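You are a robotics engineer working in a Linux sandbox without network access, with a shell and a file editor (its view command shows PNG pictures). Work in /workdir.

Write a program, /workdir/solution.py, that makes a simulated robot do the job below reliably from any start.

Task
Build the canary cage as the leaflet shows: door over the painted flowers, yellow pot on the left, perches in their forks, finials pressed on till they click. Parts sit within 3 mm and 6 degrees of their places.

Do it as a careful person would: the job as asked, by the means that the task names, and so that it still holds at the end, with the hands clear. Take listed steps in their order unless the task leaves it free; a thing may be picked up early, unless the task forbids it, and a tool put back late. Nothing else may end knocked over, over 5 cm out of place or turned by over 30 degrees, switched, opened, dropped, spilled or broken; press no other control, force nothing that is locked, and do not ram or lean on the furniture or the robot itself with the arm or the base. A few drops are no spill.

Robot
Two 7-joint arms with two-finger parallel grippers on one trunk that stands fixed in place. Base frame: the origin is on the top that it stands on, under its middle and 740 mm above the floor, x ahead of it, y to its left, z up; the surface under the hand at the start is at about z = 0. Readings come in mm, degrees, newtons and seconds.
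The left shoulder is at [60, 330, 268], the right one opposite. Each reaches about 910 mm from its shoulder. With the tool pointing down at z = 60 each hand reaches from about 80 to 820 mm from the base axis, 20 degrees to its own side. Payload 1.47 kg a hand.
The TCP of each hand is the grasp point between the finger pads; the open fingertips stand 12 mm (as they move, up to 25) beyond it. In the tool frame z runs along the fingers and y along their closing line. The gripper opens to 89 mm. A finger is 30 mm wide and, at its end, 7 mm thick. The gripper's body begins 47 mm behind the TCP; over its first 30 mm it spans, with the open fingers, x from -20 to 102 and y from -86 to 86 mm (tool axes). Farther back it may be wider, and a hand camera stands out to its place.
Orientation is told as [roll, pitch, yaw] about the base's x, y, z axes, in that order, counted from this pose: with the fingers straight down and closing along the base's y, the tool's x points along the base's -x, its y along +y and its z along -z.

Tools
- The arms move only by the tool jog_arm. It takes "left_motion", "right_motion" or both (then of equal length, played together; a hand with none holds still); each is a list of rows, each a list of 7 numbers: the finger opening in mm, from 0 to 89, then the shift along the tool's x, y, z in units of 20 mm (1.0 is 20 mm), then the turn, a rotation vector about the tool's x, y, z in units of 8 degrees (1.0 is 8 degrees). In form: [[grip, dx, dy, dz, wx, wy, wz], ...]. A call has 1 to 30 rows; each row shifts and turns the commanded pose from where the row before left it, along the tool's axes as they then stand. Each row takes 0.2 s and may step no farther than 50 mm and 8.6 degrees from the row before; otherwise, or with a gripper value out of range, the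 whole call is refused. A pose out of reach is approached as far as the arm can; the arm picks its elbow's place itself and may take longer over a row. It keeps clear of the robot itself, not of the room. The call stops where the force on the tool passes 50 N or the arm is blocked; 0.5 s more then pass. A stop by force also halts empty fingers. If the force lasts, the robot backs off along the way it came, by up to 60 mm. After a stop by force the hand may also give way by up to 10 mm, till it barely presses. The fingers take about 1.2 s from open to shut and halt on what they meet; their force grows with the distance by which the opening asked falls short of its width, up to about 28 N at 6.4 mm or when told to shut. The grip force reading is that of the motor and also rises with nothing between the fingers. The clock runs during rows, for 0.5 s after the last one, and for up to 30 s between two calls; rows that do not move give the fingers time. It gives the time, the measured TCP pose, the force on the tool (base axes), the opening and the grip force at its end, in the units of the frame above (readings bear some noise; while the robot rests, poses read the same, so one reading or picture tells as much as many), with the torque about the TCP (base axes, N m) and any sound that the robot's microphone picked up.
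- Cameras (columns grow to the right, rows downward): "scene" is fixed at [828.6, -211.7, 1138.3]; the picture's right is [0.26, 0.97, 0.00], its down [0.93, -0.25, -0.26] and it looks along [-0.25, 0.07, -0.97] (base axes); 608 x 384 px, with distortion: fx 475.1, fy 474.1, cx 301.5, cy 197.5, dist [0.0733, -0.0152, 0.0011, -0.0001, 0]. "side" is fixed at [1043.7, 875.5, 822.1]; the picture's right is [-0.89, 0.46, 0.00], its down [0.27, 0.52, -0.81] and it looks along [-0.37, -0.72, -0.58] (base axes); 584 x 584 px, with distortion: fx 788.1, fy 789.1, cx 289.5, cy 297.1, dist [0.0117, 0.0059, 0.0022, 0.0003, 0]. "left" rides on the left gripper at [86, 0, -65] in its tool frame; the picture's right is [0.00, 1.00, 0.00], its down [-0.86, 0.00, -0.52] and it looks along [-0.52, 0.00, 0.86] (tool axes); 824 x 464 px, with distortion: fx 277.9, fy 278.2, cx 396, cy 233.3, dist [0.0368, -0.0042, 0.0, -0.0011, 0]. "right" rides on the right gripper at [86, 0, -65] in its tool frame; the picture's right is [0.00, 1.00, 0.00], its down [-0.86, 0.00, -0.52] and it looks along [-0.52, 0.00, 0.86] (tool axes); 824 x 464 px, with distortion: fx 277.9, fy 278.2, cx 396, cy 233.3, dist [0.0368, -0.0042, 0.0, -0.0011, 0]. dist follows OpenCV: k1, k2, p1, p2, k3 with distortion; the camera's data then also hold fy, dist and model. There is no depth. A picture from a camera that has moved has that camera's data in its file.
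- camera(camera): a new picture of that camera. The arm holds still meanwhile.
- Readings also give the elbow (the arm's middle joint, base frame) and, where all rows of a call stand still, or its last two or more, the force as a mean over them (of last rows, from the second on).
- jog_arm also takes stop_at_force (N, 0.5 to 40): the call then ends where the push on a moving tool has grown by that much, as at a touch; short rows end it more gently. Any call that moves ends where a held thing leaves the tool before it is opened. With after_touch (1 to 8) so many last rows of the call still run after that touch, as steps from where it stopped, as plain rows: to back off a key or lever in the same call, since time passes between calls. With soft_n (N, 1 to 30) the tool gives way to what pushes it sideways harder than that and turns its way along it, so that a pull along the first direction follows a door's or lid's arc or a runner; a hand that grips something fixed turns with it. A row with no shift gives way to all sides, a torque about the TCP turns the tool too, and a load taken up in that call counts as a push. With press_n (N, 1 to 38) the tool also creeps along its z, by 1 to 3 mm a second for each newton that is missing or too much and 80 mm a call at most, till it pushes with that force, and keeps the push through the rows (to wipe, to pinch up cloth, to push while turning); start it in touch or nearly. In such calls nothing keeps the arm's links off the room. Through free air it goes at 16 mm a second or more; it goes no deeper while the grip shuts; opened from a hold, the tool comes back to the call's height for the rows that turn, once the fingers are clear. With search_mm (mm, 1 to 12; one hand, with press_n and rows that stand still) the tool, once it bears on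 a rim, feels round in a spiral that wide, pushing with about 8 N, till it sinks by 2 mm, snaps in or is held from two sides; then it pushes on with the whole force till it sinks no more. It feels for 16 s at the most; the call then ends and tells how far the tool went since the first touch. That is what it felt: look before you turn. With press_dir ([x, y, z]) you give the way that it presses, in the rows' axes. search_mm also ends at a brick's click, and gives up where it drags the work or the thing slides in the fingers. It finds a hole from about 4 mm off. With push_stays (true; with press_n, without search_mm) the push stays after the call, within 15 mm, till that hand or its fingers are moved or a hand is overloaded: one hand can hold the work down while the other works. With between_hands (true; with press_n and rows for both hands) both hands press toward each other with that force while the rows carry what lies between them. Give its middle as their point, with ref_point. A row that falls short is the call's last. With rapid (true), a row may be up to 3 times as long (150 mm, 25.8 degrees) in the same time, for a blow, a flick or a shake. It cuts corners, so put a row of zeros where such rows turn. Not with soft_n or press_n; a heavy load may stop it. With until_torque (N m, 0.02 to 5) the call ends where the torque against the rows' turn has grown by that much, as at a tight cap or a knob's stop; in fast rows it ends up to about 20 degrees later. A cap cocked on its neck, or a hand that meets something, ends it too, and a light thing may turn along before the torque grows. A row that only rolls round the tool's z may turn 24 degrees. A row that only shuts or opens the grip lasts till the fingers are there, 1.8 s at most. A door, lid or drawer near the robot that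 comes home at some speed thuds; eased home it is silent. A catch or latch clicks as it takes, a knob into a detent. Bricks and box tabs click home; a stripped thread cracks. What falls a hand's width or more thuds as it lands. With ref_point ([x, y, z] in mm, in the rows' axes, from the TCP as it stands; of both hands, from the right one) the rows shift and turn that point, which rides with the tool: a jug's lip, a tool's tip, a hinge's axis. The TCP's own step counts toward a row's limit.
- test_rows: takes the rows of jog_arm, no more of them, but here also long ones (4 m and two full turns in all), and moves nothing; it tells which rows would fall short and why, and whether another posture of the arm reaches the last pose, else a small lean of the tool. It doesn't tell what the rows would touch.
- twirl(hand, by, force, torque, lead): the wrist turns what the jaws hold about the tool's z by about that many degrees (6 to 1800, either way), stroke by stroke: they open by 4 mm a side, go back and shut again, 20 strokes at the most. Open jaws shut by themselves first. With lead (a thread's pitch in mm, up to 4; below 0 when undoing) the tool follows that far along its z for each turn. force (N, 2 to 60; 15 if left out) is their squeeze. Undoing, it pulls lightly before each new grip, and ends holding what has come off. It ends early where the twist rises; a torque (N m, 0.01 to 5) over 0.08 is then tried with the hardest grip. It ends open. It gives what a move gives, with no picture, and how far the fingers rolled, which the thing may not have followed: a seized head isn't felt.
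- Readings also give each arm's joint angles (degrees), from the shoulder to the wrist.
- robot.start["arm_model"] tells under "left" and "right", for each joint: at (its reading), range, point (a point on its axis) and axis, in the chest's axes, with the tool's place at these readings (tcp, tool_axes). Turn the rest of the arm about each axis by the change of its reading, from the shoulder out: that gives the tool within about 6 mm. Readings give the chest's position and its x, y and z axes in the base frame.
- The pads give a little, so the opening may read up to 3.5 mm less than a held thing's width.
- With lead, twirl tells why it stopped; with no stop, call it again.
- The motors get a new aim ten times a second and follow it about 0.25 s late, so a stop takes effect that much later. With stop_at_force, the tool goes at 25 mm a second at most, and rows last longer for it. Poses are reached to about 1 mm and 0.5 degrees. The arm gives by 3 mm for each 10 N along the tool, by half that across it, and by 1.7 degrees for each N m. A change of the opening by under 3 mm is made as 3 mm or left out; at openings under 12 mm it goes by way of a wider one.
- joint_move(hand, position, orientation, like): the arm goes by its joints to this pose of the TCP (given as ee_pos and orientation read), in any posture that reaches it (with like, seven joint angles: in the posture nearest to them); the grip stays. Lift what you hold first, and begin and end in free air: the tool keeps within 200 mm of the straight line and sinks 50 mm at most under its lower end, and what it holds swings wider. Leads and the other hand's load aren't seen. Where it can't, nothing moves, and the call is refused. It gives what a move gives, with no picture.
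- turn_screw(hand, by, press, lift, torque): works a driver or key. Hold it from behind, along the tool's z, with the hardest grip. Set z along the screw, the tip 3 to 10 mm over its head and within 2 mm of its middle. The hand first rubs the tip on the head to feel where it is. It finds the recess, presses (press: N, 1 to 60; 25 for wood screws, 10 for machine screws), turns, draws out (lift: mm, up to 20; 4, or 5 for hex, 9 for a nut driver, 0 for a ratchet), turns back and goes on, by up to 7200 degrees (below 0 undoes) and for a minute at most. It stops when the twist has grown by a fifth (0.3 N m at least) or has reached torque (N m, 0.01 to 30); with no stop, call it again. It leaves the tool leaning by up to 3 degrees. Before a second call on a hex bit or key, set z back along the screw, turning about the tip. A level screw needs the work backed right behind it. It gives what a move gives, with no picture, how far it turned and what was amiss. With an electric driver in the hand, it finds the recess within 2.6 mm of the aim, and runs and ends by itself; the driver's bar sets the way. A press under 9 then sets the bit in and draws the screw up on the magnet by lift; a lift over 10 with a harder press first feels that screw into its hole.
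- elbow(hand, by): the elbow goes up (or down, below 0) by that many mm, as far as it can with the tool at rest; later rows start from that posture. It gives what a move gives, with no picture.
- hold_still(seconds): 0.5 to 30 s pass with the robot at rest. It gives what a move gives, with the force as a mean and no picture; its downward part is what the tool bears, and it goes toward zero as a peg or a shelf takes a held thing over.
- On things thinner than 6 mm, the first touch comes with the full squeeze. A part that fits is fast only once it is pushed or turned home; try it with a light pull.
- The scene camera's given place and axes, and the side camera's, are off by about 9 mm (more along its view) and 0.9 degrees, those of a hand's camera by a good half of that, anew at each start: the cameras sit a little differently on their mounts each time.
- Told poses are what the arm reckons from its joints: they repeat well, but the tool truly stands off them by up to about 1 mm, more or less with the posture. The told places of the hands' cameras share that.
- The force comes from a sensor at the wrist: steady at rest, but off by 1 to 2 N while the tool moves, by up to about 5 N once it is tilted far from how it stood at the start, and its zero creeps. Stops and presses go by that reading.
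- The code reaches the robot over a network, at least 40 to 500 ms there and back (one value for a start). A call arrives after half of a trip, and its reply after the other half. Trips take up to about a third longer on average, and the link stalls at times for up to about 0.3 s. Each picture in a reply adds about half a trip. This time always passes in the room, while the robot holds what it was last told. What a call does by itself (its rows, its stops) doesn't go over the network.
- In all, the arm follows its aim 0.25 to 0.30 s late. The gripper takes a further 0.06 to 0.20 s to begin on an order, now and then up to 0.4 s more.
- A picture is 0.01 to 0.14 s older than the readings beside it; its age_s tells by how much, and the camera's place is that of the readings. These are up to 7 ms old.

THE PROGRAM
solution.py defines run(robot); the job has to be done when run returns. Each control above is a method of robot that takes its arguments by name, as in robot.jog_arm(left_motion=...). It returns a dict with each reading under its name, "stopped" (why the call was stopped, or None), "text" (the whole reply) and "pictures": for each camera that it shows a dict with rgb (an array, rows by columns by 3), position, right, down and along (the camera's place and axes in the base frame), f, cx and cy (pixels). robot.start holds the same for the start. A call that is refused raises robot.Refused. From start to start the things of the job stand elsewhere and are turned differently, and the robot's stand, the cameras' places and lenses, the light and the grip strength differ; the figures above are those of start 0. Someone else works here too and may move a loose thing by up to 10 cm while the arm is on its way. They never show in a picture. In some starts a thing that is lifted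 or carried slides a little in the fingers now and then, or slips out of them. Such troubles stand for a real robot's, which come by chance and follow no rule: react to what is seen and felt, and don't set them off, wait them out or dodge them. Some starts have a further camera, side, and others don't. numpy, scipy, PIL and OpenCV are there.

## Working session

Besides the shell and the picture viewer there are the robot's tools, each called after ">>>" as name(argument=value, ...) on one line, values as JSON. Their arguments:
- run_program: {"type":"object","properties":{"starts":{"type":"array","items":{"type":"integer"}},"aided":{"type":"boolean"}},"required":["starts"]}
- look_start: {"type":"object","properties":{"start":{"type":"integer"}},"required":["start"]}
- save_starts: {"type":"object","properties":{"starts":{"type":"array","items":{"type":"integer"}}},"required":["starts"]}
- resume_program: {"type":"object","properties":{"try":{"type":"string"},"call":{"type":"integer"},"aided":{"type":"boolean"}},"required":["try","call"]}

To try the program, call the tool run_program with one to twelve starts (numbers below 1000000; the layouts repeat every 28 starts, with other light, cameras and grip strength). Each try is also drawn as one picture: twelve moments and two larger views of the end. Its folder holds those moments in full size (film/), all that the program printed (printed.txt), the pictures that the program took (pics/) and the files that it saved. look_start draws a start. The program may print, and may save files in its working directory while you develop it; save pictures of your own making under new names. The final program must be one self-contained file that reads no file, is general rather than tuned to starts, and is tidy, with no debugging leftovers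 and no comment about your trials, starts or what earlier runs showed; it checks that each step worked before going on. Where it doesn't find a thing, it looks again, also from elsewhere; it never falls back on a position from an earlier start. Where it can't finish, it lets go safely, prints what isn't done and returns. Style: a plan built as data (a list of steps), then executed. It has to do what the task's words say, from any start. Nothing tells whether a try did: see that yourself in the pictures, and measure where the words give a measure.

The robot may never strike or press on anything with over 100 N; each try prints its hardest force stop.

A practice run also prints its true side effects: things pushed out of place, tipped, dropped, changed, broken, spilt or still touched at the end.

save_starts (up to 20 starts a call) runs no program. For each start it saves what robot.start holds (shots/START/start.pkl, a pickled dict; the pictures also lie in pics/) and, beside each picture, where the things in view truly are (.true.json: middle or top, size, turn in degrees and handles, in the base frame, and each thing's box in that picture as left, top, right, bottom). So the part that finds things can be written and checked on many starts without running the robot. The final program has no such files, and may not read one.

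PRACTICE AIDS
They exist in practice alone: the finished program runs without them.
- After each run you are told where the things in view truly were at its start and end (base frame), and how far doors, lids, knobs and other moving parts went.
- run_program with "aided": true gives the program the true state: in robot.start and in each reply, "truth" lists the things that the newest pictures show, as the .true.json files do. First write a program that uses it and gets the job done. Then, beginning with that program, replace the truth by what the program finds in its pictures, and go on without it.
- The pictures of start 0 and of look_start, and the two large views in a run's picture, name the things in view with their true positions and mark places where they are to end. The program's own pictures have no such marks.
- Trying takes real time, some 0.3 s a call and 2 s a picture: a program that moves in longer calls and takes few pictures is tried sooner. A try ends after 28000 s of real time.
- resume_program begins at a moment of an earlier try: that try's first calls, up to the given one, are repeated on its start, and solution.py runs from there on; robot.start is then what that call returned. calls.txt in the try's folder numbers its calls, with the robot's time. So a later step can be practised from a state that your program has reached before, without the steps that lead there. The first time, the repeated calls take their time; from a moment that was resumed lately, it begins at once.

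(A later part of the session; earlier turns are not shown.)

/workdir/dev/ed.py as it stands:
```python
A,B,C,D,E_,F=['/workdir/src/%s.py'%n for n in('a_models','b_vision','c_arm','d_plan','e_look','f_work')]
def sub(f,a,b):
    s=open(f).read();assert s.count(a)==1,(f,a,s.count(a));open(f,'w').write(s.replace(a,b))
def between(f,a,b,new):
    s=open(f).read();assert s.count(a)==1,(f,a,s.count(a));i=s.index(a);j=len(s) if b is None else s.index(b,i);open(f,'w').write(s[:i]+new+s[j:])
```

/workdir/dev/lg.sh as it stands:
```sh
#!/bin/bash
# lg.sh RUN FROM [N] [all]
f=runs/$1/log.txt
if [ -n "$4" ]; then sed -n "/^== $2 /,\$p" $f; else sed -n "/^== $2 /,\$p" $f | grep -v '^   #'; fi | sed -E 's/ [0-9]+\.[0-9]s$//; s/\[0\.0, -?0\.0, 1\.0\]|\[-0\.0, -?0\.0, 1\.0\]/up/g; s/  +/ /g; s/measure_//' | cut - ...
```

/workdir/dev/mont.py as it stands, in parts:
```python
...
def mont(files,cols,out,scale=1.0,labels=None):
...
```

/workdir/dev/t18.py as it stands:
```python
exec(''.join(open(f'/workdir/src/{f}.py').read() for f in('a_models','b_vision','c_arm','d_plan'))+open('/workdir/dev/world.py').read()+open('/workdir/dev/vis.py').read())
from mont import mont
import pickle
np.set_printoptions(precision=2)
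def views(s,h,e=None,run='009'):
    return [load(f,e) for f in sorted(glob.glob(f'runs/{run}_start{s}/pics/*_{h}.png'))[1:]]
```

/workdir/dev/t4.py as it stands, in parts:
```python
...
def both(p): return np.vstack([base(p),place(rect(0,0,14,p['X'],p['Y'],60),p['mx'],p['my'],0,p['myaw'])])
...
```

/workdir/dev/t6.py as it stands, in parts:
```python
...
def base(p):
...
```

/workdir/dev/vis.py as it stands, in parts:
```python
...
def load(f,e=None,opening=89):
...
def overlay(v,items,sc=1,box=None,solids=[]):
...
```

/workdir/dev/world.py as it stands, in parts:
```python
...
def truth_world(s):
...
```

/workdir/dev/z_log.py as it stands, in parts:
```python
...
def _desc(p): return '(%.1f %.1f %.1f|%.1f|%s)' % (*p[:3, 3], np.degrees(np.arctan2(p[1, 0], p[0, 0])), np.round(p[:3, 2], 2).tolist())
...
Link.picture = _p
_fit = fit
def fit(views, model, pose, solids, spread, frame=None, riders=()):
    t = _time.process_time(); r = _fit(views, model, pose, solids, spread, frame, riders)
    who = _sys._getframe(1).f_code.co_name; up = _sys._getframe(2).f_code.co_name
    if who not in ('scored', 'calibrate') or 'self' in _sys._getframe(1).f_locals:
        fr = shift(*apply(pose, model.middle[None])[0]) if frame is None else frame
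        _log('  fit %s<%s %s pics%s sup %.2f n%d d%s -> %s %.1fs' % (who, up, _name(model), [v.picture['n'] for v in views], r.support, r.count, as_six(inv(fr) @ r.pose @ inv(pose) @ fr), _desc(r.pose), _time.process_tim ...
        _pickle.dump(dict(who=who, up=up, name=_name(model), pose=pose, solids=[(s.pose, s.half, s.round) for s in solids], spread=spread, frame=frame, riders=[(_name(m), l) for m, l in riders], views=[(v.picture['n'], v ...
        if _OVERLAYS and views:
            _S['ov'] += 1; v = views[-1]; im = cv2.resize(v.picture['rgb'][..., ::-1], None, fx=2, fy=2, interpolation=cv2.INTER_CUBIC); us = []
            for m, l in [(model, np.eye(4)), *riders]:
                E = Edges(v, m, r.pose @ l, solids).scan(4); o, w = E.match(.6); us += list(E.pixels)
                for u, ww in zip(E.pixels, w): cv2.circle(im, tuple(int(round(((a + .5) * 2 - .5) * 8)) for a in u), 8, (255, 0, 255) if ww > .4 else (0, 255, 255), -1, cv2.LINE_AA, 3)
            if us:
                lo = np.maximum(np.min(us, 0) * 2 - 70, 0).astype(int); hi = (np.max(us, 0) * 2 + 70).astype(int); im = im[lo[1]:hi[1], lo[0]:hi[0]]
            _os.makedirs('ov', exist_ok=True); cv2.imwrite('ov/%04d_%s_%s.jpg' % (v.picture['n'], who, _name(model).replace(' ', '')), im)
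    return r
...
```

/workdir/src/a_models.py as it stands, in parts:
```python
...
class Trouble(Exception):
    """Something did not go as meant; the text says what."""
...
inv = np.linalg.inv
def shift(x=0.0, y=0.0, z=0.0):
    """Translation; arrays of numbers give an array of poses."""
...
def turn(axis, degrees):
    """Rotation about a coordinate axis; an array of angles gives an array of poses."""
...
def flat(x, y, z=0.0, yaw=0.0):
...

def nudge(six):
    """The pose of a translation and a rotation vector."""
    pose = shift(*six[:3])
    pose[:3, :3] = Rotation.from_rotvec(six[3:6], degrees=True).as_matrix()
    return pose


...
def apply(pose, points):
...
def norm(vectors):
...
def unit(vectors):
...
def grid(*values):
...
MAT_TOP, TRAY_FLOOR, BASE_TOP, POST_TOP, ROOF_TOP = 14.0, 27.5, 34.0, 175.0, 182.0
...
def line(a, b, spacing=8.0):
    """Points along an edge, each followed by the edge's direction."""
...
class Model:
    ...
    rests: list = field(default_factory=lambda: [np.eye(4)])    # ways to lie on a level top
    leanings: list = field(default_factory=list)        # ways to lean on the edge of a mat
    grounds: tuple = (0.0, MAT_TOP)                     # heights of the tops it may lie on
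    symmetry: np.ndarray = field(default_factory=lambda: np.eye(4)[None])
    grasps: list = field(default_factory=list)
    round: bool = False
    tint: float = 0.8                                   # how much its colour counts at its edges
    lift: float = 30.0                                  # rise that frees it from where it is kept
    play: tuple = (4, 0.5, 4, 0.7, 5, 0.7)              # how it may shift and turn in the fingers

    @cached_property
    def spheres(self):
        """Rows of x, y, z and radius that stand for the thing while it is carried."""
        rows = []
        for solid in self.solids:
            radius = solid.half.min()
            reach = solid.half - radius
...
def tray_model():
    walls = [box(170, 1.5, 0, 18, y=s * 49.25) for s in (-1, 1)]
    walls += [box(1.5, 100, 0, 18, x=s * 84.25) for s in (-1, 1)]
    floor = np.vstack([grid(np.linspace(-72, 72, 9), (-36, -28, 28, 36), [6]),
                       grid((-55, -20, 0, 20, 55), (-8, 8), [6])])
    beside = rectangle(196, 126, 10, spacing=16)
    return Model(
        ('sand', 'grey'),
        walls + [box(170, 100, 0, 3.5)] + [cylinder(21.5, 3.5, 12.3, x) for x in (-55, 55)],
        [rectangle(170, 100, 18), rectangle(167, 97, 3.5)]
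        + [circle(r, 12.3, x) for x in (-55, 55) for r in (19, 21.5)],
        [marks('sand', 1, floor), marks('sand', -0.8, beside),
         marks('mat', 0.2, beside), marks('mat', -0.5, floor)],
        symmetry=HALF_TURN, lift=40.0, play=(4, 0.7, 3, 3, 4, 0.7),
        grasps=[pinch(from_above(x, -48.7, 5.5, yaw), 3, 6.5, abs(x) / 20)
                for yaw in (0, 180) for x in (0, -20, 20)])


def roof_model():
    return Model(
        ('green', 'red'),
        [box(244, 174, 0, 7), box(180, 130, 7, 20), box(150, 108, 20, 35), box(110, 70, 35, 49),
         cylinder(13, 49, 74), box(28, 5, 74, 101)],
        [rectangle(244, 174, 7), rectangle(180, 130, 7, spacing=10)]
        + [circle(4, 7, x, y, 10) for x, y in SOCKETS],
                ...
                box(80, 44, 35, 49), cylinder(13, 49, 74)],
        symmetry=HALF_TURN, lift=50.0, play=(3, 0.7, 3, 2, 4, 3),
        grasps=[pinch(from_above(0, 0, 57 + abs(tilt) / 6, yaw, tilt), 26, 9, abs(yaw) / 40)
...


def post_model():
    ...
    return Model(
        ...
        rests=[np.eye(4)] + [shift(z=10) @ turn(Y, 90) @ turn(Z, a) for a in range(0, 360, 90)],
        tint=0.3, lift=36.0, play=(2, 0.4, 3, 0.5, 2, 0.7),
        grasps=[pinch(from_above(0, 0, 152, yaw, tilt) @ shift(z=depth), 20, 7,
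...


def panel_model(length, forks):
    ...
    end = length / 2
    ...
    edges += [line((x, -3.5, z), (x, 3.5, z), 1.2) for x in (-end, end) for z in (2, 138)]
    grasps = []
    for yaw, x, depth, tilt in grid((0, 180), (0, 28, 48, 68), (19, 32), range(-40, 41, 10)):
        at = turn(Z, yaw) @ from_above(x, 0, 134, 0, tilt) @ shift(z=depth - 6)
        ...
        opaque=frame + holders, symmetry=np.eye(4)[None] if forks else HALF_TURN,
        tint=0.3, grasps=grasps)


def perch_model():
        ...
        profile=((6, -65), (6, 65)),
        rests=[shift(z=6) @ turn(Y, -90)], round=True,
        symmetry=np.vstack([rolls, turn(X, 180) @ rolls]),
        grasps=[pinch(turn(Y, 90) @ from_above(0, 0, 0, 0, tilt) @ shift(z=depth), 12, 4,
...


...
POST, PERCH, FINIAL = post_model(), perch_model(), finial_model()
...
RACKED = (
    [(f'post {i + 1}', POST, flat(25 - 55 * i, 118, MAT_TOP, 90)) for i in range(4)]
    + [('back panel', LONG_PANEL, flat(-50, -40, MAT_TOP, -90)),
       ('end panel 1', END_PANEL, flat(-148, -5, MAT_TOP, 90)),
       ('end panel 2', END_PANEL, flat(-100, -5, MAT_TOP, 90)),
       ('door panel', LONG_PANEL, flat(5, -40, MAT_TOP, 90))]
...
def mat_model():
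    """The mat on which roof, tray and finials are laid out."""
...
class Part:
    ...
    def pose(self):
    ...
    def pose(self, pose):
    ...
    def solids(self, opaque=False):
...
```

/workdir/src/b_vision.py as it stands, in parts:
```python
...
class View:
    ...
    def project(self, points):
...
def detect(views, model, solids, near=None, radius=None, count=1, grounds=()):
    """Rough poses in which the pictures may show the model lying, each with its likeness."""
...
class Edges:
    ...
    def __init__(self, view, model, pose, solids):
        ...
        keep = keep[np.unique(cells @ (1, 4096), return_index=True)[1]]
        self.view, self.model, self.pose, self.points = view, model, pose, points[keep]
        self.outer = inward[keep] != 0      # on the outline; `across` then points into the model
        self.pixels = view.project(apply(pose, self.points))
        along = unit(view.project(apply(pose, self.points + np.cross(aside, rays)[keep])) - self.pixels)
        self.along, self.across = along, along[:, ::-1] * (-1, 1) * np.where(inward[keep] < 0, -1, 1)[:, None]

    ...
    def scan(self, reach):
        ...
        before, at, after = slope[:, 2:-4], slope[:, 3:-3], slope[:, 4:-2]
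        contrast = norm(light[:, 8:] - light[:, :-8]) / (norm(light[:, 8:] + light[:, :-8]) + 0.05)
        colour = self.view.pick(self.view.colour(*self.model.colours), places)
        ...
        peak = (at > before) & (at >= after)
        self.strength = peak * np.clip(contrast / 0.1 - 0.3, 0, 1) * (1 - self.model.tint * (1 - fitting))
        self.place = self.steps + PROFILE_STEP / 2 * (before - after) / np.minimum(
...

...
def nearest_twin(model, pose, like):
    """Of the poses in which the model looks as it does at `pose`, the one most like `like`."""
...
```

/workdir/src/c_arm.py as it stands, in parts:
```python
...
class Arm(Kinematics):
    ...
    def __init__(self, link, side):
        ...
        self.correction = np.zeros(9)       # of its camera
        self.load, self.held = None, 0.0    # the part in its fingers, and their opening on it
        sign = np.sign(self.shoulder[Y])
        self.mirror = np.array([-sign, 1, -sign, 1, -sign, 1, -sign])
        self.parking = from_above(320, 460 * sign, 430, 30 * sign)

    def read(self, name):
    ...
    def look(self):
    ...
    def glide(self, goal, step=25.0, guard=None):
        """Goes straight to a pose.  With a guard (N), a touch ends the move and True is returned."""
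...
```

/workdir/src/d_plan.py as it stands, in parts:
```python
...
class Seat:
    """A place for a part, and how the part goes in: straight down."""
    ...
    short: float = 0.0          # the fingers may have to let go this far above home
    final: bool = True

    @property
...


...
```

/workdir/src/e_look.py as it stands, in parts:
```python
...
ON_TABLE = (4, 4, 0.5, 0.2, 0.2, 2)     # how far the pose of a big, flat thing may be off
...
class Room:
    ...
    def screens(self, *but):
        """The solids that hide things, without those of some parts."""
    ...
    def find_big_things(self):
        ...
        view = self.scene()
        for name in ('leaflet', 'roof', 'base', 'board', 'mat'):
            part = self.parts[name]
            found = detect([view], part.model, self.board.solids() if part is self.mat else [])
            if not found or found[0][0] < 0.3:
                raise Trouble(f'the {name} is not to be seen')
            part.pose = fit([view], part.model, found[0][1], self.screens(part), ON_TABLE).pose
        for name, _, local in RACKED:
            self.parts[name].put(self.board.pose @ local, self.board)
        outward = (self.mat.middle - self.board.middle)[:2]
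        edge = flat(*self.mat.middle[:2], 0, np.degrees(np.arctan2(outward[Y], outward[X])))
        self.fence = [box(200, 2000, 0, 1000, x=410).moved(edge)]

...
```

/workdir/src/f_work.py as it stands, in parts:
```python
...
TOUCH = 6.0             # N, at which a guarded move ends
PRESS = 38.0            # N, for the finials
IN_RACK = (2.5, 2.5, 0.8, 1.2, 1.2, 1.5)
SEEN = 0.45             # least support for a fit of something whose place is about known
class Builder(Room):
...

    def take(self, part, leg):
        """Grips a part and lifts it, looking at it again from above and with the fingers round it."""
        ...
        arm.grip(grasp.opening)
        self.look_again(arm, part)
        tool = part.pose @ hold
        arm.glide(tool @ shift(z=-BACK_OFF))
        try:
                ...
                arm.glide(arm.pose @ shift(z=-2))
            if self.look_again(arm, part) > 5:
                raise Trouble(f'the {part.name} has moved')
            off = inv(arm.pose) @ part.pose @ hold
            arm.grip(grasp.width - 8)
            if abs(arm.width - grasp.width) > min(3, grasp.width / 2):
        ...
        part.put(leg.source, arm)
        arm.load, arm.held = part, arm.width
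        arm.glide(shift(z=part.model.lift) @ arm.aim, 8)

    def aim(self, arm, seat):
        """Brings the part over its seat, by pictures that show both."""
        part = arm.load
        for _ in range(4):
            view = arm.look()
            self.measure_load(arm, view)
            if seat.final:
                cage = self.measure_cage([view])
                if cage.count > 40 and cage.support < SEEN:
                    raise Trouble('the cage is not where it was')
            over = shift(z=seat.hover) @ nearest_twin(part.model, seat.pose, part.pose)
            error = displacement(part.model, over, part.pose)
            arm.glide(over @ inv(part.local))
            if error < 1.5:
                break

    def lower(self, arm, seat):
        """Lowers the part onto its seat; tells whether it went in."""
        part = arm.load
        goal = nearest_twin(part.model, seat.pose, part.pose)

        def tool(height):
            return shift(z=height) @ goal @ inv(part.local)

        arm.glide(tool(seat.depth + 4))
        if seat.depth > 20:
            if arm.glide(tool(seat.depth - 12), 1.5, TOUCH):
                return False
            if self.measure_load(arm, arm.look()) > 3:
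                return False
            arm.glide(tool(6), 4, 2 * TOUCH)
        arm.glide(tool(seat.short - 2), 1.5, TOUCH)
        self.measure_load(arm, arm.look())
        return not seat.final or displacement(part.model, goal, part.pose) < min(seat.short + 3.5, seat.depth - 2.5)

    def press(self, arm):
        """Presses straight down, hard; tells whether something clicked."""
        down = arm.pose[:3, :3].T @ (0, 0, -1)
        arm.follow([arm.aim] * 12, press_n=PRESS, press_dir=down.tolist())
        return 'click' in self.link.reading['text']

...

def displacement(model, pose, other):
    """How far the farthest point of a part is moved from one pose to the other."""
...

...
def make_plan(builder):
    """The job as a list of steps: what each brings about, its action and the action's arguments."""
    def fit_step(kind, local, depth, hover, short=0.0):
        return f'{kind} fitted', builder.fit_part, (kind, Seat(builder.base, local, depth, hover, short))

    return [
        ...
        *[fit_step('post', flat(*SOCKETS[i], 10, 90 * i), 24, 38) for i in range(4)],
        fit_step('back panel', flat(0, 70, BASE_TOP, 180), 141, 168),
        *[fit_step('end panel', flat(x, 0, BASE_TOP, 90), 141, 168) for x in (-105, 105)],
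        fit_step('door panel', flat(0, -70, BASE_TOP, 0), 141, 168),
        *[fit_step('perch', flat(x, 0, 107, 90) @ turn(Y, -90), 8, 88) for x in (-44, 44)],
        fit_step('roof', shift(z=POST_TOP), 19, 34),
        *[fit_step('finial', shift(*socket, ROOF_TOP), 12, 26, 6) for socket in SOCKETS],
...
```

```bash
cd /workdir && python - <<'E'
exec(open('dev/ed.py').read())
sub(B,"(norm(light[:, 8:] + light[:, :-8]) + 0.05)","(norm(light[:, 8:] + light[:, :-8]) + 0.03)")
sub(A,"    grasps = []\n    for yaw, x, depth, tilt in grid((0, 180)","""    edges += [line((x + side, 4, z), (x + side, 17, z), 2)
              for x, side, z in grid((-44, 44), (-10.5, 10.5), (63, 81)) if forks]
    grasps = []
    for yaw, x, depth, tilt in grid((0, 180)""")
sub(A,"        tint=0.3, grasps=grasps)\n","        tint=0.3, play=(1.5, 0.4, 1, 0.5, 0.5, 0.5), grasps=grasps)\n")
sub(A,"    play: tuple = (4, 0.5, 4, 0.7, 5, 0.7) ","    play: tuple = (2, 0.5, 2, 0.7, 2, 0.7) ")
sub(A,"play=(2, 0.4, 3, 0.5, 2, 0.7)","play=(1.5, 0.4, 1.5, 0.5, 1, 0.7)")
sub(A,"play=(4, 0.7, 3, 3, 4, 0.7)","play=(2, 0.7, 2, 3, 2, 0.7)")
sub(A,"play=(3, 0.7, 3, 2, 4, 3)","play=(2, 0.7, 2, 2, 3, 2)")
sub(A,"        rests=[shift(z=6) @ turn(Y, -90)], round=True,\n","        rests=[shift(z=6) @ turn(Y, -90)], round=True, tint=0.5, play=(1.5, 0.4, 1, 0.5, 1, 0.5),\n")
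sub(D,"    final: bool = True\n","    aside: tuple = (0, 0)       # the hand stands off by this, in its x and y, to see part and seat\n    final: bool = True\n")
sub(C,"        self.load, self.held = None, 0.0    # the part in its fingers, and their opening on it\n","        self.load, self.held = None, 0.0    # the part in its fingers, and their opening on it\n        self.gripped = None                 # the pose in which the fingers took it\n")
between(F,"IN_RACK =","    def take(",'''IN_RACK = (1.5, 1.5, 0.5, 1, 0.5, 1)
SEEN = 0.42             # least support for a fit of something whose place is about known


class Builder(Room):
    """Takes the parts and fits them into the cage."""

    def measure_cage(self, views):
        """Measures the base again, together with the posts and the roof where they are on it."""
        riders = [part for part in self.parts.values()
                  if part.holder is self.base and (part.model is POST or part.name == 'roof')]
        found = fit(views, self.base.model, levelled(self.base.pose), self.screens(self.base, *riders),
                    (3, 3, 0.7, 0.2, 0.2, 1), riders=[(part.model, part.local) for part in riders])
        if found.count > 40 and found.support > SEEN:
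            self.base.pose = found.pose
        return found

    def measure_load(self, arm, view):
        """Measures how the part sits in the fingers; tells whether the picture shows that."""
        part, before = arm.load, arm.pose @ arm.gripped
        firm, slid = (fit([view], part.model, before, self.screens(part),
                          np.multiply(part.model.play, (k, 1.2, k, 1.2, k, 1.2)), arm.pose) for k in (1, 6))
        found = slid if slid.support > firm.support + 0.06 else firm
        if found.support < SEEN or found.count < 20:
            return False
        part.pose = nearest_twin(part.model, found.pose, before)
        if found is slid:
            arm.gripped = part.local
        return True

    def look_again(self, arm, part, hold):
        """Measures a part that the open hand is near; gives the tool's pose for gripping it."""
        loose = (3, 3, 0.7, 0.5, 0.5, 200 / part.model.size)
        spread, frame = (loose, None) if part.holder is None else (IN_RACK, part.pose)
        found = fit([arm.look()], part.model, part.pose, self.screens(part), spread, frame)
        if found.support < SEEN:
            raise Trouble(f'the {part.name} is not where it was')
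        part.pose = nearest_twin(part.model, found.pose, part.pose)
        return part.pose @ hold

''')
sub(F,"        self.look_again(arm, part)\n        tool = part.pose @ hold\n","        tool = self.look_again(arm, part, hold)\n")
sub(F,"""            if self.look_again(arm, part) > 5:
                raise Trouble(f'the {part.name} has moved')
            off = inv(arm.pose) @ part.pose @ hold
""","""            off = inv(arm.pose) @ self.look_again(arm, part, hold)
            if norm(off[:3, 3]) > 5:
                raise Trouble(f'the {part.name} has moved')
""")
sub(F,"        arm.load, arm.held = part, arm.width\n","        arm.load, arm.held, arm.gripped = part, arm.width, part.local\n")
between(F,"    def aim(self","    def press(",'''    def aim(self, arm, seat):
        """Brings the part over its seat, by pictures that show both."""
        part = arm.load
        aside = np.dot(seat.aside, unit(arm.pose[:3, :2].T * (1, 1, 0)))
        if seat.aside[Y] and aside @ (arm.shoulder - part.middle) < 0:
            aside = -aside

        def over():
            return shift(z=seat.hover) @ nearest_twin(part.model, seat.pose, part.pose)

        for _ in range(3):
            if displacement(part.model, shift(*aside) @ over(), part.pose) > 1:
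                arm.glide(shift(*aside) @ over() @ inv(part.local))
            view = arm.look()
            if not self.measure_load(arm, view):
                raise Trouble(f'the {part.name} is not seen in the hand')
            if seat.final:
                cage = self.measure_cage([view])
                if cage.count > 40 and cage.support < SEEN:
                    raise Trouble('the cage is not where it was')
            if displacement(part.model, shift(*aside) @ over(), part.pose) < 4:
                break
        arm.glide(over() @ inv(part.local))

    def lower(self, arm, seat):
        """Lowers the part onto its seat; tells whether it went in."""
        part = arm.load
        goal = nearest_twin(part.model, seat.pose, part.pose)
        home = goal @ inv(part.local)
        arm.glide(shift(z=seat.depth + 5) @ home)
        if seat.depth > 20:
            touched = arm.glide(shift(z=seat.depth - 14) @ home, 1.5, TOUCH)
            if touched or arm.glide(shift(z=6) @ home, 4, 2 * TOUCH):
                return False
        arm.glide(shift(z=seat.short - 2) @ home, 1.5, TOUCH)
        if seat.depth < 100:
            self.measure_load(arm, arm.look())
        points = part.model.spheres[:, :3]
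        off = apply(nearest_twin(part.model, part.pose, goal), points) - apply(goal, points)
        return not seat.final or (off[:, Z].max() < min(seat.short + 3.5, seat.depth - 2.5)
                                  and norm(off[:, :2]).max() < 5)

''')
sub(F,"def displacement(",'''def levelled(pose):
    """The pose on the table that is nearest to this one."""
    return flat(*pose[:2, 3], 0, np.degrees(np.arctan2(pose[Y, X], pose[X, X])))


def displacement(''')
sub(F,"""    def fit_step(kind, local, depth, hover, short=0.0):
        return f'{kind} fitted', builder.fit_part, (kind, Seat(builder.base, local, depth, hover, short))
""","""    def fit_step(kind, *seat):
        return f'{kind} fitted', builder.fit_part, (kind, Seat(builder.base, *seat))

    def panel_step(kind, x, y, yaw):
        return fit_step(kind, flat(x, y, BASE_TOP, yaw), 141, 168, 0, (-30, 0))
""")
between(F,"        fit_step('back panel'","        *[fit_step('perch'","""        panel_step('back panel', 0, 70, 180),
        panel_step('end panel', -105, 0, 90),
        panel_step('end panel', 105, 0, 90),
        panel_step('door panel', 0, -70, 0),
""")
sub(F,"shift(z=POST_TOP), 19, 34)","shift(z=POST_TOP), 19, 34, 0, (0, 70))")
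Z='/workdir/dev/z_log.py'
sub(Z,"_desc(r.pose), _time.process_time() - t))\n","_desc(r.pose), _time.process_time() - t), _truth(model, r.pose))\n")
sub(Z,"_fit = fit\n",'''def _truth(model, pose):
    T = _S.get('truth'); T = T.get('things') if isinstance(T, dict) else T
    if not T: return ''
    P = np.vstack([apply(s.pose, grid(*[(-h, h) for h in s.half])) for s in model.solids]); c = apply(pose, ((P.min(0) + P.max(0)) / 2)[None])[0]
    t = min(T, key=lambda t: norm(t['centre'] - c))
    return 'T%s t%s' % (t['centre'] - c, t['tilt']) if norm(t['centre'] - c) < 30 else ''
_fit = fit
''')
E
./build.sh resume 019_start12 16
```

```text
resume at call 542
```

>>> resume_program(try="019_start12", call=542, aided=true)

```text
start 12: the program ran to its end; ended at 1186 s after 133 calls; force stops 0; side effects: cage finial0 is still touched; picture: runs/020_start12/film.png
truly, at the start (base frame, mm): cage base middle [585.0, -175.0, 17.0], turned -18.0 degrees; floor tray middle [660.0, -427.0, 23.0], turned 91.0 degrees; cage roof middle [481.0, -478.0, 65.0], turned 91.0 degrees; corner post middle [426.0, 256.0, 106.0], turned 94.0 degrees; corner post middle [480.0, 260.0, 106.0], turned 94.0 degrees; corner post middle [535.0, 264.0, 106.0], turned 94.0 degrees; corner post middle [590.0, 267.0, 106.0], turned 94.0 degrees; door panel middle [576.0, 108.0, 84.0], turned 94.0 degrees; back panel middle [533.0, 105.0, 84.0], turned -86.0 degrees; end panel middle [474.0, 136.0, 84.0], turned 94.0 degrees; end panel middle [426.0, 133.0, 84.0], turned 94.0 degrees; perch middle [633.0, 82.0, 28.0], turned 94.0 degrees; perch middle [676.0, 84.0, 28.0], turned 94.0 degrees; seed pot middle [630.0, 197.0, 29.0], turned 94.0 degrees; water pot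 middle [650.0, 257.0, 29.0], turned -55.0 degrees; finial middle [674.0, -543.0, 23.0], turned 142.0 degrees
truly, at the end (base frame, mm): cage base middle [585.0, -175.0, 17.0], turned -18.0 degrees; floor tray middle [585.0, -174.0, 33.0], turned 162.0 degrees; cage roof middle [585.0, -174.0, 226.0], turned 162.0 degrees; corner post middle [664.0, -273.0, 102.0], turned 72.0 degrees; corner post middle [706.0, -139.0, 102.0], turned 162.0 degrees; corner post middle [507.0, -76.0, 102.0], turned -108.0 degrees; corner post middle [464.0, -209.0, 102.0], turned -18.0 degrees; door panel middle [565.0, -236.0, 104.0], turned -18.0 degrees; back panel middle [604.0, -114.0, 104.0], turned 162.0 degrees; end panel middle [685.0, -205.0, 104.0], turned 72.0 degrees; end panel middle [485.0, -142.0, 104.0], turned 72.0 degrees; perch middle [543.0, -160.0, 109.0], turned 72.0 degrees; perch middle [627.0, -188.0, 109.0], turned 72.0 degrees; seed pot middle [533.0, -158.0, 43.0], turned -66.0 degrees; water pot middle [637.0, -191.0, 43.0], turned 32.0 degrees; finial middle [675.0, -540.0, 68.0], turned 52.0 degrees
Stopped at finial fitted : the finial 4 is not seen in the hand
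```

```bash
cd /workdir; W=170 dev/lg.sh 020_start12 16 80 | grep -v '^ [<>] ' 
```

```text
== 16 perch fitted call 542 real 0
 LEG perch 1 right final c4.4 at[20.9 0. 0. ] z[-1.0, 0.0, -0.0] (632.2 82.3 27.7|-176.3|[0.06, -1.0, -0.0])>(542.5 -161.5 107.4|-18.2|[-0.3, -0.95, -0.0])
 LEG perch 2 right final c5.3 at[20.9 0. 0. ] z[-1.0, 0.0, -0.0] (675.2 85.1 27.6|-176.3|[0.06, -1.0, -0.0])>(542.5 -161.5 107.4|-18.2|[-0.3, -0.95, -0.0])
 LEG perch 1 right final c4.4 at[20.9 0. 0. ] z[-1.0, 0.0, -0.0] (632.2 82.3 27.7|-176.3|[0.06, -1.0, -0.0])>(542.5 -161.5 107.4|-18.2|[-0.3, -0.95, -0.0])
 fit look_again<take perch pics[548] sup 0.67 n62 d[ 0.1 0.7 0.8 0.2 -0.2 -0. ] -> (631.6 81.5 27.7|-68.3|[0.07, -1.0, -0.0]) 0.1s T[1.4 0.5 0.3] t0
 fit look_again<take perch pics[553] sup 0.54 n64 d[-0. -0.1 0. -0.1 0.3 -0. ] -> (631.8 81.5 27.7|70.2|[0.07, -1.0, 0.0]) 0.1s T[1.2 0.5 0.3] t0
 fit <genexpr><load perch pics[562] sup 0.58 n52 d[-0.6 -0.7 -0.1 0.4 -0.9 0. ] -> (541.7 -161.6 196.4|-13.9|[-0.3, -0.95, 0.01]) 0.1s T[1.3 0.6 0.6] t14
 fit <genexpr><load perch pics[562] sup 0.58 n52 d[-0.6 -0.7 0.2 0.4 -1.2 0. ] -> (541.6 -161.7 196.0|-12.1|[-0.3, -0.95, 0.02]) 0.1s T[1.4 0.7 1. ] t14
 fit cage<aim base pics[562] sup 0.64 n413 d[ 0. 0.1 0.4 -0.1 -0. 0.1] -> (584.6 -174.7 0.4|-17.7|up) 0.4s T[ 0.4 -0.3 -0.4] t0
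 fit <genexpr><load perch pics[567] sup 0.43 n13 d[ 0. -0.6 0.2 0.3 0. 0.2] -> (543.1 -160.2 108.2|-20.0|[-0.31, -0.95, -0.01]) 0.1s T[0.9 0.2 0.8] t15
 fit <genexpr><load perch pics[567] sup 0.32 n21 d[ 1.6 -0.5 2.9 0.3 3.2 0.1] -> (543.6 -157.5 105.5|-37.0|[-0.31, -0.95, -0.06]) 0.1s T[ 0.4 -2.5 3.5] t15
 fit cage<sits_right base pics[571] sup 0.66 n279 d[-0.3 0.2 0.3 -0.1 -0.1 0. ] -> (584.4 -174.5 0.3|-17.6|up) 0.4s T[ 0.7 -0.5 -0.3] t0
 fit sits_right<g perch pics[571] sup 0.83 n34 d[ 0.4 -0.1 0.5 0. -0. 0.1] -> (542.6 -161.0 107.7|-17.1|[-0.3, -0.95, 0.0]) 0.1s T[1.4 1. 1.3] t14
== 17 perch fitted call 571 real 53
 LEG perch 2 left final c4.8 at[17.5 0. 3.7] z[-0.98, -0.0, -0.21] (675.2 85.1 27.6|-5.2|[-0.06, 1.0, 0.0])>(626.1 -187.6 107.4|162.1|[0.3, 0.95, -0.0])
 fit look_again<take perch pics[579] sup 0.72 n63 d[-0.9 0.3 -0.4 -0. 0.2 -0. ] -> (674.9 85.4 26.7|76.0|[0.06, -1.0, 0.0]) 0.1s T[ 1.1 -1.4 1.3] t0
 fit look_again<take perch pics[584] sup 0.62 n62 d[ 1.1 0.3 0.6 0. -0.3 -0. ] -> (674.6 84.8 27.8|-46.7|[0.06, -1.0, -0.0]) 0.1s T[ 1.4 -0.8 0.2] t0
 fit <genexpr><load perch pics[592] sup 0.64 n52 d[-0. 0.7 1.1 -0.3 1.4 0. ] -> (625.9 -187.7 194.4|158.5|[0.31, 0.95, -0.02]) 0.1s T[ 0.1 -0.3 0.6] t20
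 fit <genexpr><load perch pics[592] sup 0.65 n52 d[-0. 0.7 1. -0.3 1.5 0. ] -> (625.9 -187.7 194.4|158.4|[0.31, 0.95, -0.02]) 0.1s T[ 0.1 -0.3 0.6] t20
 fit cage<aim base pics[592] sup 0.67 n278 d[ 0.1 1. 0.1 -0. -0.1 -0.2] -> (584.5 -173.5 0.1|-17.8|up) 0.3s T[ 0.5 -1.5 -0.1] t0
 fit <genexpr><load perch pics[597] sup 0.77 n21 d[ 0.6 0.5 0.7 -0.3 0.7 0.3] -> (626.8 -187.3 108.6|164.7|[0.3, 0.95, 0.02]) 0.1s T[ 1.2 -0.7 0.4] t20
 fit <genexpr><load perch pics[597] sup 0.67 n25 d[-3.9 0.5 -0.4 -0.3 -0. 0.3] -> (628.2 -182.7 108.8|167.0|[0.3, 0.95, 0.03]) 0.1s T[-0.2 -5.3 0.2] t20
 fit cage<sits_right base pics[601] sup 0.58 n222 d[ 0.1 0. -0.1 0.1 -0. -0. ] -> (584.7 -173.5 -0.1|-17.9|up) 0.3s T[ 0.3 -1.5 0.1] t0
 fit sits_right<g perch pics[601] sup 0.81 n36 d[ 0.8 -0.3 0.2 0.1 -0. 0. ] -> (627.3 -187.4 107.1|162.7|[0.31, 0.95, 0.0]) 0.1s T[-0.3 -0.6 1.9] t23
== 18 roof fitted call 601 real 105
 recognise roof pics[609, 613] r15 1.41/0.94/402(480.7 -478.1 14.4|-88.8|up) 1.41/0.94/402(480.7 -478.1 14.3|-88.8|up) 1.34/0.94/402(480.7 -478.1 14.4|-88.8|up)
 LEG roof right final c3.1 at[ 0. 0. 81.8] z[0.0, 0.0, -1.0] (480.7 -478.1 14.4|-88.8|up)>(584.5 -173.7 174.9|-17.9|up)
 fit look_again<take roof pics[619] sup 0.88 n137 d[ 0.7 -0.4 0.4 -0.1 0.1 0. ] -> (481.4 -478.5 14.7|-88.8|up) 0.1s T[-0.4 0.6 -0.2] t0
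 fit look_again<take roof pics[624] sup 0.95 n108 d[ 0.1 0.2 -0.1 -0. -0. -0. ] -> (481.5 -478.4 14.6|-88.8|up) 0.1s T[-0.5 0.4 -0.1] t0
 fit <genexpr><load roof pics[632] sup 0.93 n122 d[-0.9 0.1 0.4 0.3 0.5 0.3] -> (562.1 -238.9 208.6|-18.1|[-0.01, -0.01, 1.0]) 0.1s T[ 0.2 0.2 -0.1] t0
 fit <genexpr><load roof pics[632] sup 0.93 n122 d[-0.9 0.1 0.4 0.3 0.5 0.3] -> (562.1 -239.0 208.6|-18.1|[-0.01, -0.01, 1.0]) 0.1s T[ 0.2 0.2 -0.1] t0
 fit cage<aim base pics[632] sup 0.72 n106 d[ 0.6 -0.4 0.1 0. 0. 0.3] -> (585.3 -173.8 0.1|-17.6|up) 0.3s T[-0.3 -1.2 -0.1] t0
 fit <genexpr><load roof pics[637] sup 0.92 n120 d[-1.2 0.4 0.3 0.4 0.6 0.3] -> (584.7 -173.7 175.6|-17.8|up) 0.1s T[ 0.3 -0.3 -0.1] t0
 fit <genexpr><load roof pics[637] sup 0.92 n120 d[-1.2 0.4 0.3 0.4 0.6 0.3] -> (584.7 -173.7 175.6|-17.8|up) 0.1s T[ 0.3 -0.3 -0.1] t0
 fit cage<sits_right base pics[641] sup 0.00 n0 d[0. 0. 0. 0. 0. 0.] -> (585.3 -173.8 0.0|-17.6|up) 0.0s T[-0.3 -1.2 0. ] t0
 fit sits_right<g roof pics[641] sup 0.86 n131 d[-0.7 0.1 0.4 0.2 -0. -0.1] -> (584.7 -173.7 175.6|-17.8|up) 0.1s T[ 0.3 -0.1 -0.1] t0
== 19 finial fitted call 641 real 183
 LEG finial 1 right rest c11.8 at[21. -0. 6.] z[-1.0, 0.0, -0.0] (593.9 -612.5 22.7|-146.3|[0.83, 0.55, 0.0])>(448.7 22.5 22.8|-5.2|[-0.66, -0.75, 0.0])
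 LEG finial 2 right rest c11.6 at[21. -0. 6.] z[-1.0, 0.0, -0.0] (649.7 -573.2 22.8|-13.5|[-0.97, 0.23, 0.0])>(448.7 22.5 22.8|-5.2|[-0.66, -0.75, 0.0])
 LEG finial 3 right rest c12.7 at[20.3 -0. 0.6] z[-0.97, 0.0, 0.26] (715.6 -581.3 23.3|-72.8|[0.3, -0.96, -0.0])>(448.7 22.5 22.8|-5.2|[-0.66, -0.75, 0.0])
 LEG finial 4 right final c8.3 at[20.3 -0. 20.1] z[-0.5, 0.0, -0.87] (685.3 -551.6 23.0|-37.9|[-0.79, 0.62, 0.0])>(464.1 -208.8 182.2|-137.6|up)
 fit inspect<locate mat pics[646, 649] sup 0.01 n156 d[ 0.5 0.6 0.1 0. -0. -0. ] -> (612.4 -473.2 -0.1|-89.4|up) 0.1s 
 recognise finial pics[646, 649] r15 0.90/0.67/123(687.2 -549.6 22.7|-37.8|[-0.79, 0.61, 0.0]) 0.90/0.67/124(687.2 -549.6 22.5|-37.7|[-0.79, 0.61, 0.01]) 0.83/0.66/124(68
 LEG finial 4 right final c8.2 at[20.3 -0. 20.1] z[-0.5, 0.0, -0.87] (687.2 -549.6 22.7|-37.8|[-0.79, 0.61, 0.0])>(464.1 -208.8 182.2|-137.6|up)
 fit look_again<take finial pics[655] sup 0.70 n64 d[-0.2 0.4 -0.3 0.1 0.1 -0.2] -> (686.9 -549.3 22.4|-38.0|[-0.79, 0.62, 0.01]) 0.1s T[ 0.1 -0.3 -0.4] t90
 fit look_again<take finial pics[660] sup 0.46 n70 d[-0.3 0.1 0.3 0.1 0.1 0.3] -> (686.7 -549.2 22.6|-37.6|[-0.79, 0.61, 0.01]) 0.1s T[ 0.4 -0.4 -0.7] t90
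 fit <genexpr><load finial pics[669] sup 0.27 n38 d[ 1.3 -0.2 -1.1 0. -0.4 0.2] -> (463.2 -210.1 209.3|-137.6|[0.0, -0.01, 1.0]) 0.1s T[ 0.8 2.2 -1.3] t0
 fit <genexpr><load finial pics[669] sup 0.22 n36 d[-4.6 -0.2 -4.9 0. 2.3 0.1] -> (464.8 -208.6 214.6|-137.6|[0.03, 0.03, 1.0]) 0.1s T[-1.3 0.2 -6.6] t0
 !! Trouble the finial 4 is not seen in the hand
 fit <genexpr><load finial pics[675] sup 0.22 n41 d[-0.1 0.3 0. -0.1 -0.3 -0.2] -> (686.1 -549.3 68.6|14.7|[-0.78, 0.62, 0.0]) 0.1s T[-0.1 0.7 -0.7] t90
 fit <genexpr><load finial pics[675] sup 0.15 n47 d[-7.3 0.1 7. 0.2 1. -0.2] -> (688.6 -550.9 59.4|136.1|[-0.79, 0.62, -0.02]) 0.1s T[-2.6 2.3 8.9] t90
 !! Trouble the finial 4 is not seen in the hand
```

```bash
cd /workdir && grep -E 'mat pics' runs/019_start*/log.txt | cut -c1-170; python dev/ov.py 400 3 020_start12:0655,0660,0669,0675,0649 019_start12:0005_find_big_things_mat
```

```text
runs/019_start12/log.txt:  fit find_big_things<run mat pics[5] sup 0.03 n134 d[ 0.5  0.8  0.  -0.   0.  -0.5] -> (597.3 -447.9 0.0|-89.9|[0.0, 0.0, 1.0]) 0.1s
runs/019_start12/log.txt:  fit survey_mats<run mat pics[75, 78] sup 0.02 n214 d[ 0.2 -0.6 -0.  -0.  -0.   0.5] -> (611.9 -473.9 -0.1|-89.4|[0.0, 0.0, 1.0]) 0.1s
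runs/019_start2/log.txt:  fit find_big_things<run mat pics[5] sup 0.71 n154 d[-3.1  6.9  0.1 -0.2  0.1  0.5] -> (539.5 -478.6 0.1|-178.1|[0.0, 0.0, 1.0]) 0.1s
runs/019_start2/log.txt:  fit survey_mats<run mat pics[70, 74] sup 0.63 n276 d[-1.3 -0.5 -0.8  0.2  0.1 -0.3] -> (545.3 -469.8 -0.7|-178.5|[0.0, -0.0, 1.0]) 0.1s
runs/019_start24/log.txt:  fit find_big_things<run mat pics[5] sup 0.28 n135 d[-4.7  2.1  0.4 -0.3  0.1 -0.3] -> (669.5 -452.9 0.4|0.3|[0.0, 0.01, 1.0]) 0.1s
runs/019_start24/log.txt:  fit survey_mats<run mat pics[74, 78] sup 0.29 n221 d[-1.7  4.7 -0.4  0.3 -0.1 -0.3] -> (688.5 -464.6 -0.4|0.0|[-0.0, -0.0, 1.0]) 0.1s
runs/019_start4/log.txt:  fit find_big_things<run mat pics[5] sup 0.57 n154 d[ 1.   2.8  0.  -0.  -0.   0.2] -> (550.4 -456.2 0.0|176.2|[-0.0, 0.0, 1.0]) 0.1s
runs/019_start4/log.txt:  fit survey_mats<run mat pics[72, 76] sup 0.59 n288 d[-3.4  1.8  0.5 -0.1  0.  -0. ] -> (565.1 -471.8 0.5|176.2|[0.0, 0.0, 1.0]) 0.1s
1426 6
```

View /workdir/v/a.png

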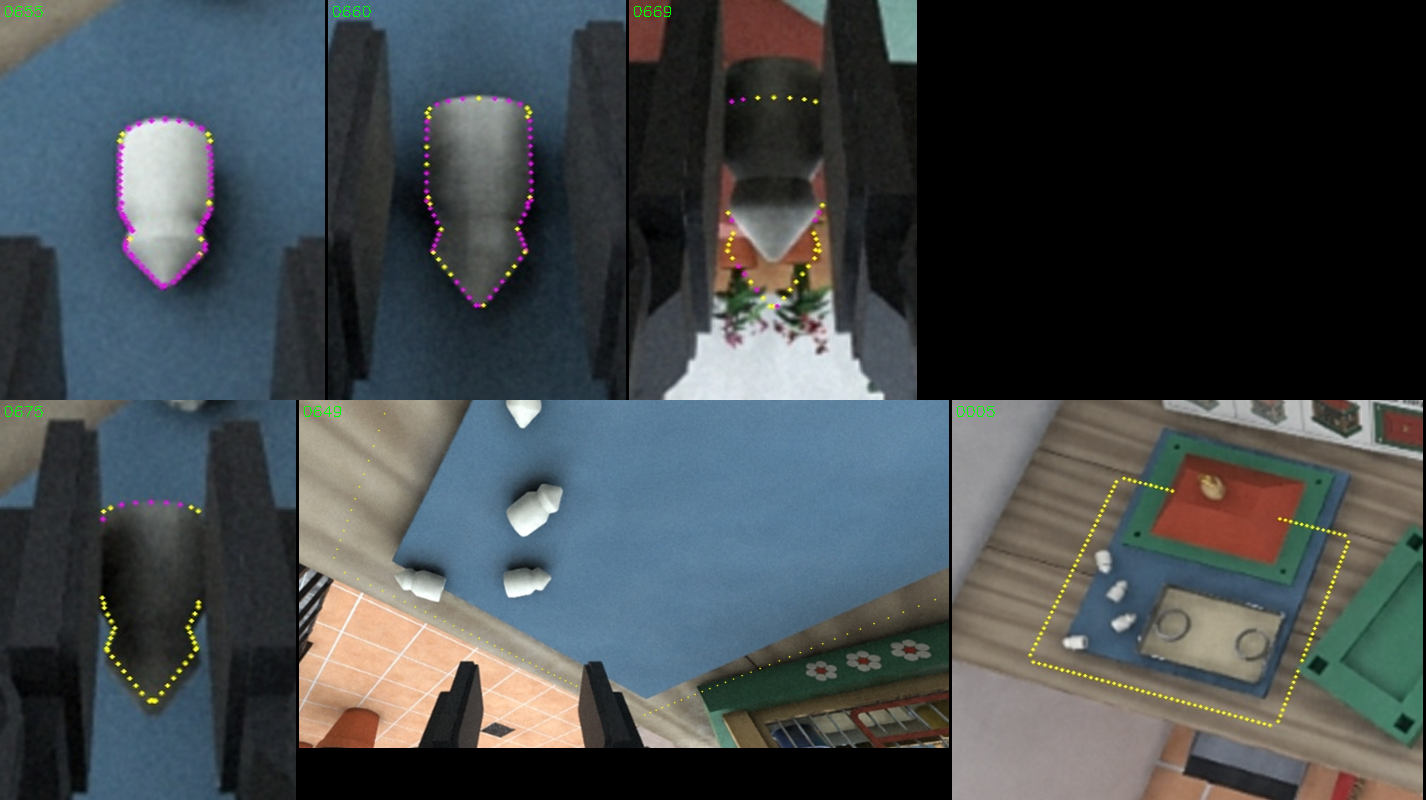

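```bash
cd /workdir && python - <<'E'
exec(open('dev/ed.py').read())
sub(B,"        self.view, self.model, self.pose, self.points = view, model, pose, points[keep]\n","""        self.view, self.model, self.pose, self.points = view, model, pose, points[keep]
        shaded = view.tool is not None and norm((view.tool - pose)[:3, 3]) < 40
        self.tint = min(model.tint, 0.2) if shaded else model.tint
""")
sub(B,"(1 - self.model.tint * (1 - fitting))","(1 - self.tint * (1 - fitting))")
sub(F,"flat(x, 0, 107, 90)","flat(x, 0, 109, 90)")
between(E_,"        for name in ('leaflet', 'roof', 'base', 'board', 'mat'):\n            part = self.parts[name]\n","        for name, _, local in RACKED:",'''        for name in ('leaflet', 'roof', 'base', 'board', 'mat'):
            part = self.parts[name]
            found = detect([view], part.model, self.board.solids() if part is self.mat else [])
            poses = [pose for score, pose in found[:1] if score > 0.3]
            if part is self.mat:        # most of it is covered, by the roof at one end
                poses += [levelled(self.parts['roof'].pose @ flat(0, y, 0, 90)) for y in (-72, 72)]
            if not poses:
                raise Trouble(f'the {name} is not to be seen')
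            fits = [fit([view], part.model, pose, self.screens(part), ON_TABLE) for pose in poses]
            part.pose = max(fits, key=lambda found: found.support).pose
''')
s=open(F).read();i=s.index('def levelled');j=s.index('def displacement(');blk=s[i:j];open(F,'w').write(s[:i]+s[j:])
sub(A,"def nudge(six):",blk+"def nudge(six):")
Z='/workdir/dev/z_log.py'
sub(Z,"    if who not in ('scored', 'calibrate')","    if who[0] == '<': who, up = up + str(_S['ov'] % 2), _sys._getframe(3).f_code.co_name\n    if who not in ('scored', 'calibrate')")
E
cat > dev/t32.py <<'E'
exec(open('/workdir/dev/t18.py').read())
for s in (0,1,2,3,7,9,12,21,25,26,28,33):
    v=load(sorted(glob.glob(f'runs/009_start{s}/pics/*_scene.png'))[-1]);W=truth_world(s%28)
    r=detect([v],W['roof'].model,[])[0][1];r=fit([v],W['roof'].model,r,[],(4,4,.5,.2,.2,2)).pose;W['roof'].pose=r
    m=mat_model();ps=[detect([v],m,W['board'].solids())[0][1]]+[levelled(r@flat(0,y,0,90)) for y in(-72,72)]
    fs=[fit([v],m,p,W['roof'].solids(True),(4,4,.5,.2,.2,2)) for p in ps]
    print(s,[(round(float(f.support),2),np.round((inv(r)@f.pose)[:2,3]).tolist()) for f in fs])
E
python dev/t32.py; ./build.sh resume 020_start12 19; sed -n '541,544p' runs/020_start12/calls.txt
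```

```text
0 [(0.62, [65.0, -59.0]), (0.35, [1.0, -66.0]), (0.27, [-1.0, 81.0])]
1 [(0.12, [-567.0, 190.0]), (0.13, [4.0, -76.0]), (0.12, [8.0, 69.0])]
2 [(0.71, [-1.0, 72.0]), (0.46, [0.0, -71.0]), (0.71, [-1.0, 72.0])]
3 [(0.62, [120.0, -83.0]), (0.19, [-7.0, -73.0]), (0.25, [-6.0, 77.0])]
7 [(0.55, [-75.0, 94.0]), (0.31, [9.0, -75.0]), (0.22, [8.0, 67.0])]
9 [(0.64, [-5.0, 80.0]), (0.49, [-5.0, -75.0]), (0.62, [-5.0, 80.0])]
12 [(0.03, [-6.0, 144.0]), (0.49, [-7.0, -74.0]), (0.63, [-7.0, 79.0])]
21 [(0.31, [-19.0, -115.0]), (0.26, [1.0, -85.0]), (0.21, [3.0, 78.0])]
25 [(0.58, [-1.0, 77.0]), (0.45, [-1.0, -75.0]), (0.58, [-1.0, 76.0])]
26 [(0.47, [80.0, -85.0]), (0.14, [-3.0, -70.0]), (0.25, [-3.0, 77.0])]
28 [(0.65, [62.0, -62.0]), (0.35, [-3.0, -70.0]), (0.2, [-3.0, 75.0])]
33 [(0.7, [126.0, -62.0]), (0.23, [-1.0, -66.0]), (0.21, [-2.0, 80.0])]
541 943.0 s hold_still
542 943.3 s camera
543 945.6 s joint_move
544 947.1 s joint_moveresume at call 641
```

```bash
cd /workdir && cat > dev/t32.py <<'E'
exec(open('/workdir/dev/t18.py').read())
ims=[]
for s in (0,1,3,7,12,21,26,33):
    v=load(sorted(glob.glob(f'runs/009_start{s}/pics/*_scene.png'))[-1]);W=truth_world(s%28)
    r=detect([v],W['roof'].model,[])[0][1];r=fit([v],W['roof'].model,r,[],(4,4,.5,.2,.2,2)).pose;W['roof'].pose=r
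    m=mat_model();p=detect([v],m,W['board'].solids())[0][1]
    f=fit([v],m,p,W['roof'].solids(True),(4,4,.5,.2,.2,2))
    u=v.project(r[None,:3,3])[0];u=np.clip(u,(125,115),(480,270))
    ims.append(overlay(v,[(m,f.pose)],1.5,(u[0]-125,u[1]-115,u[0]+125,u[1]+115)))
mont(ims,4,'v/a.png')
E
python dev/t32.py
```

```text
(no output)
```

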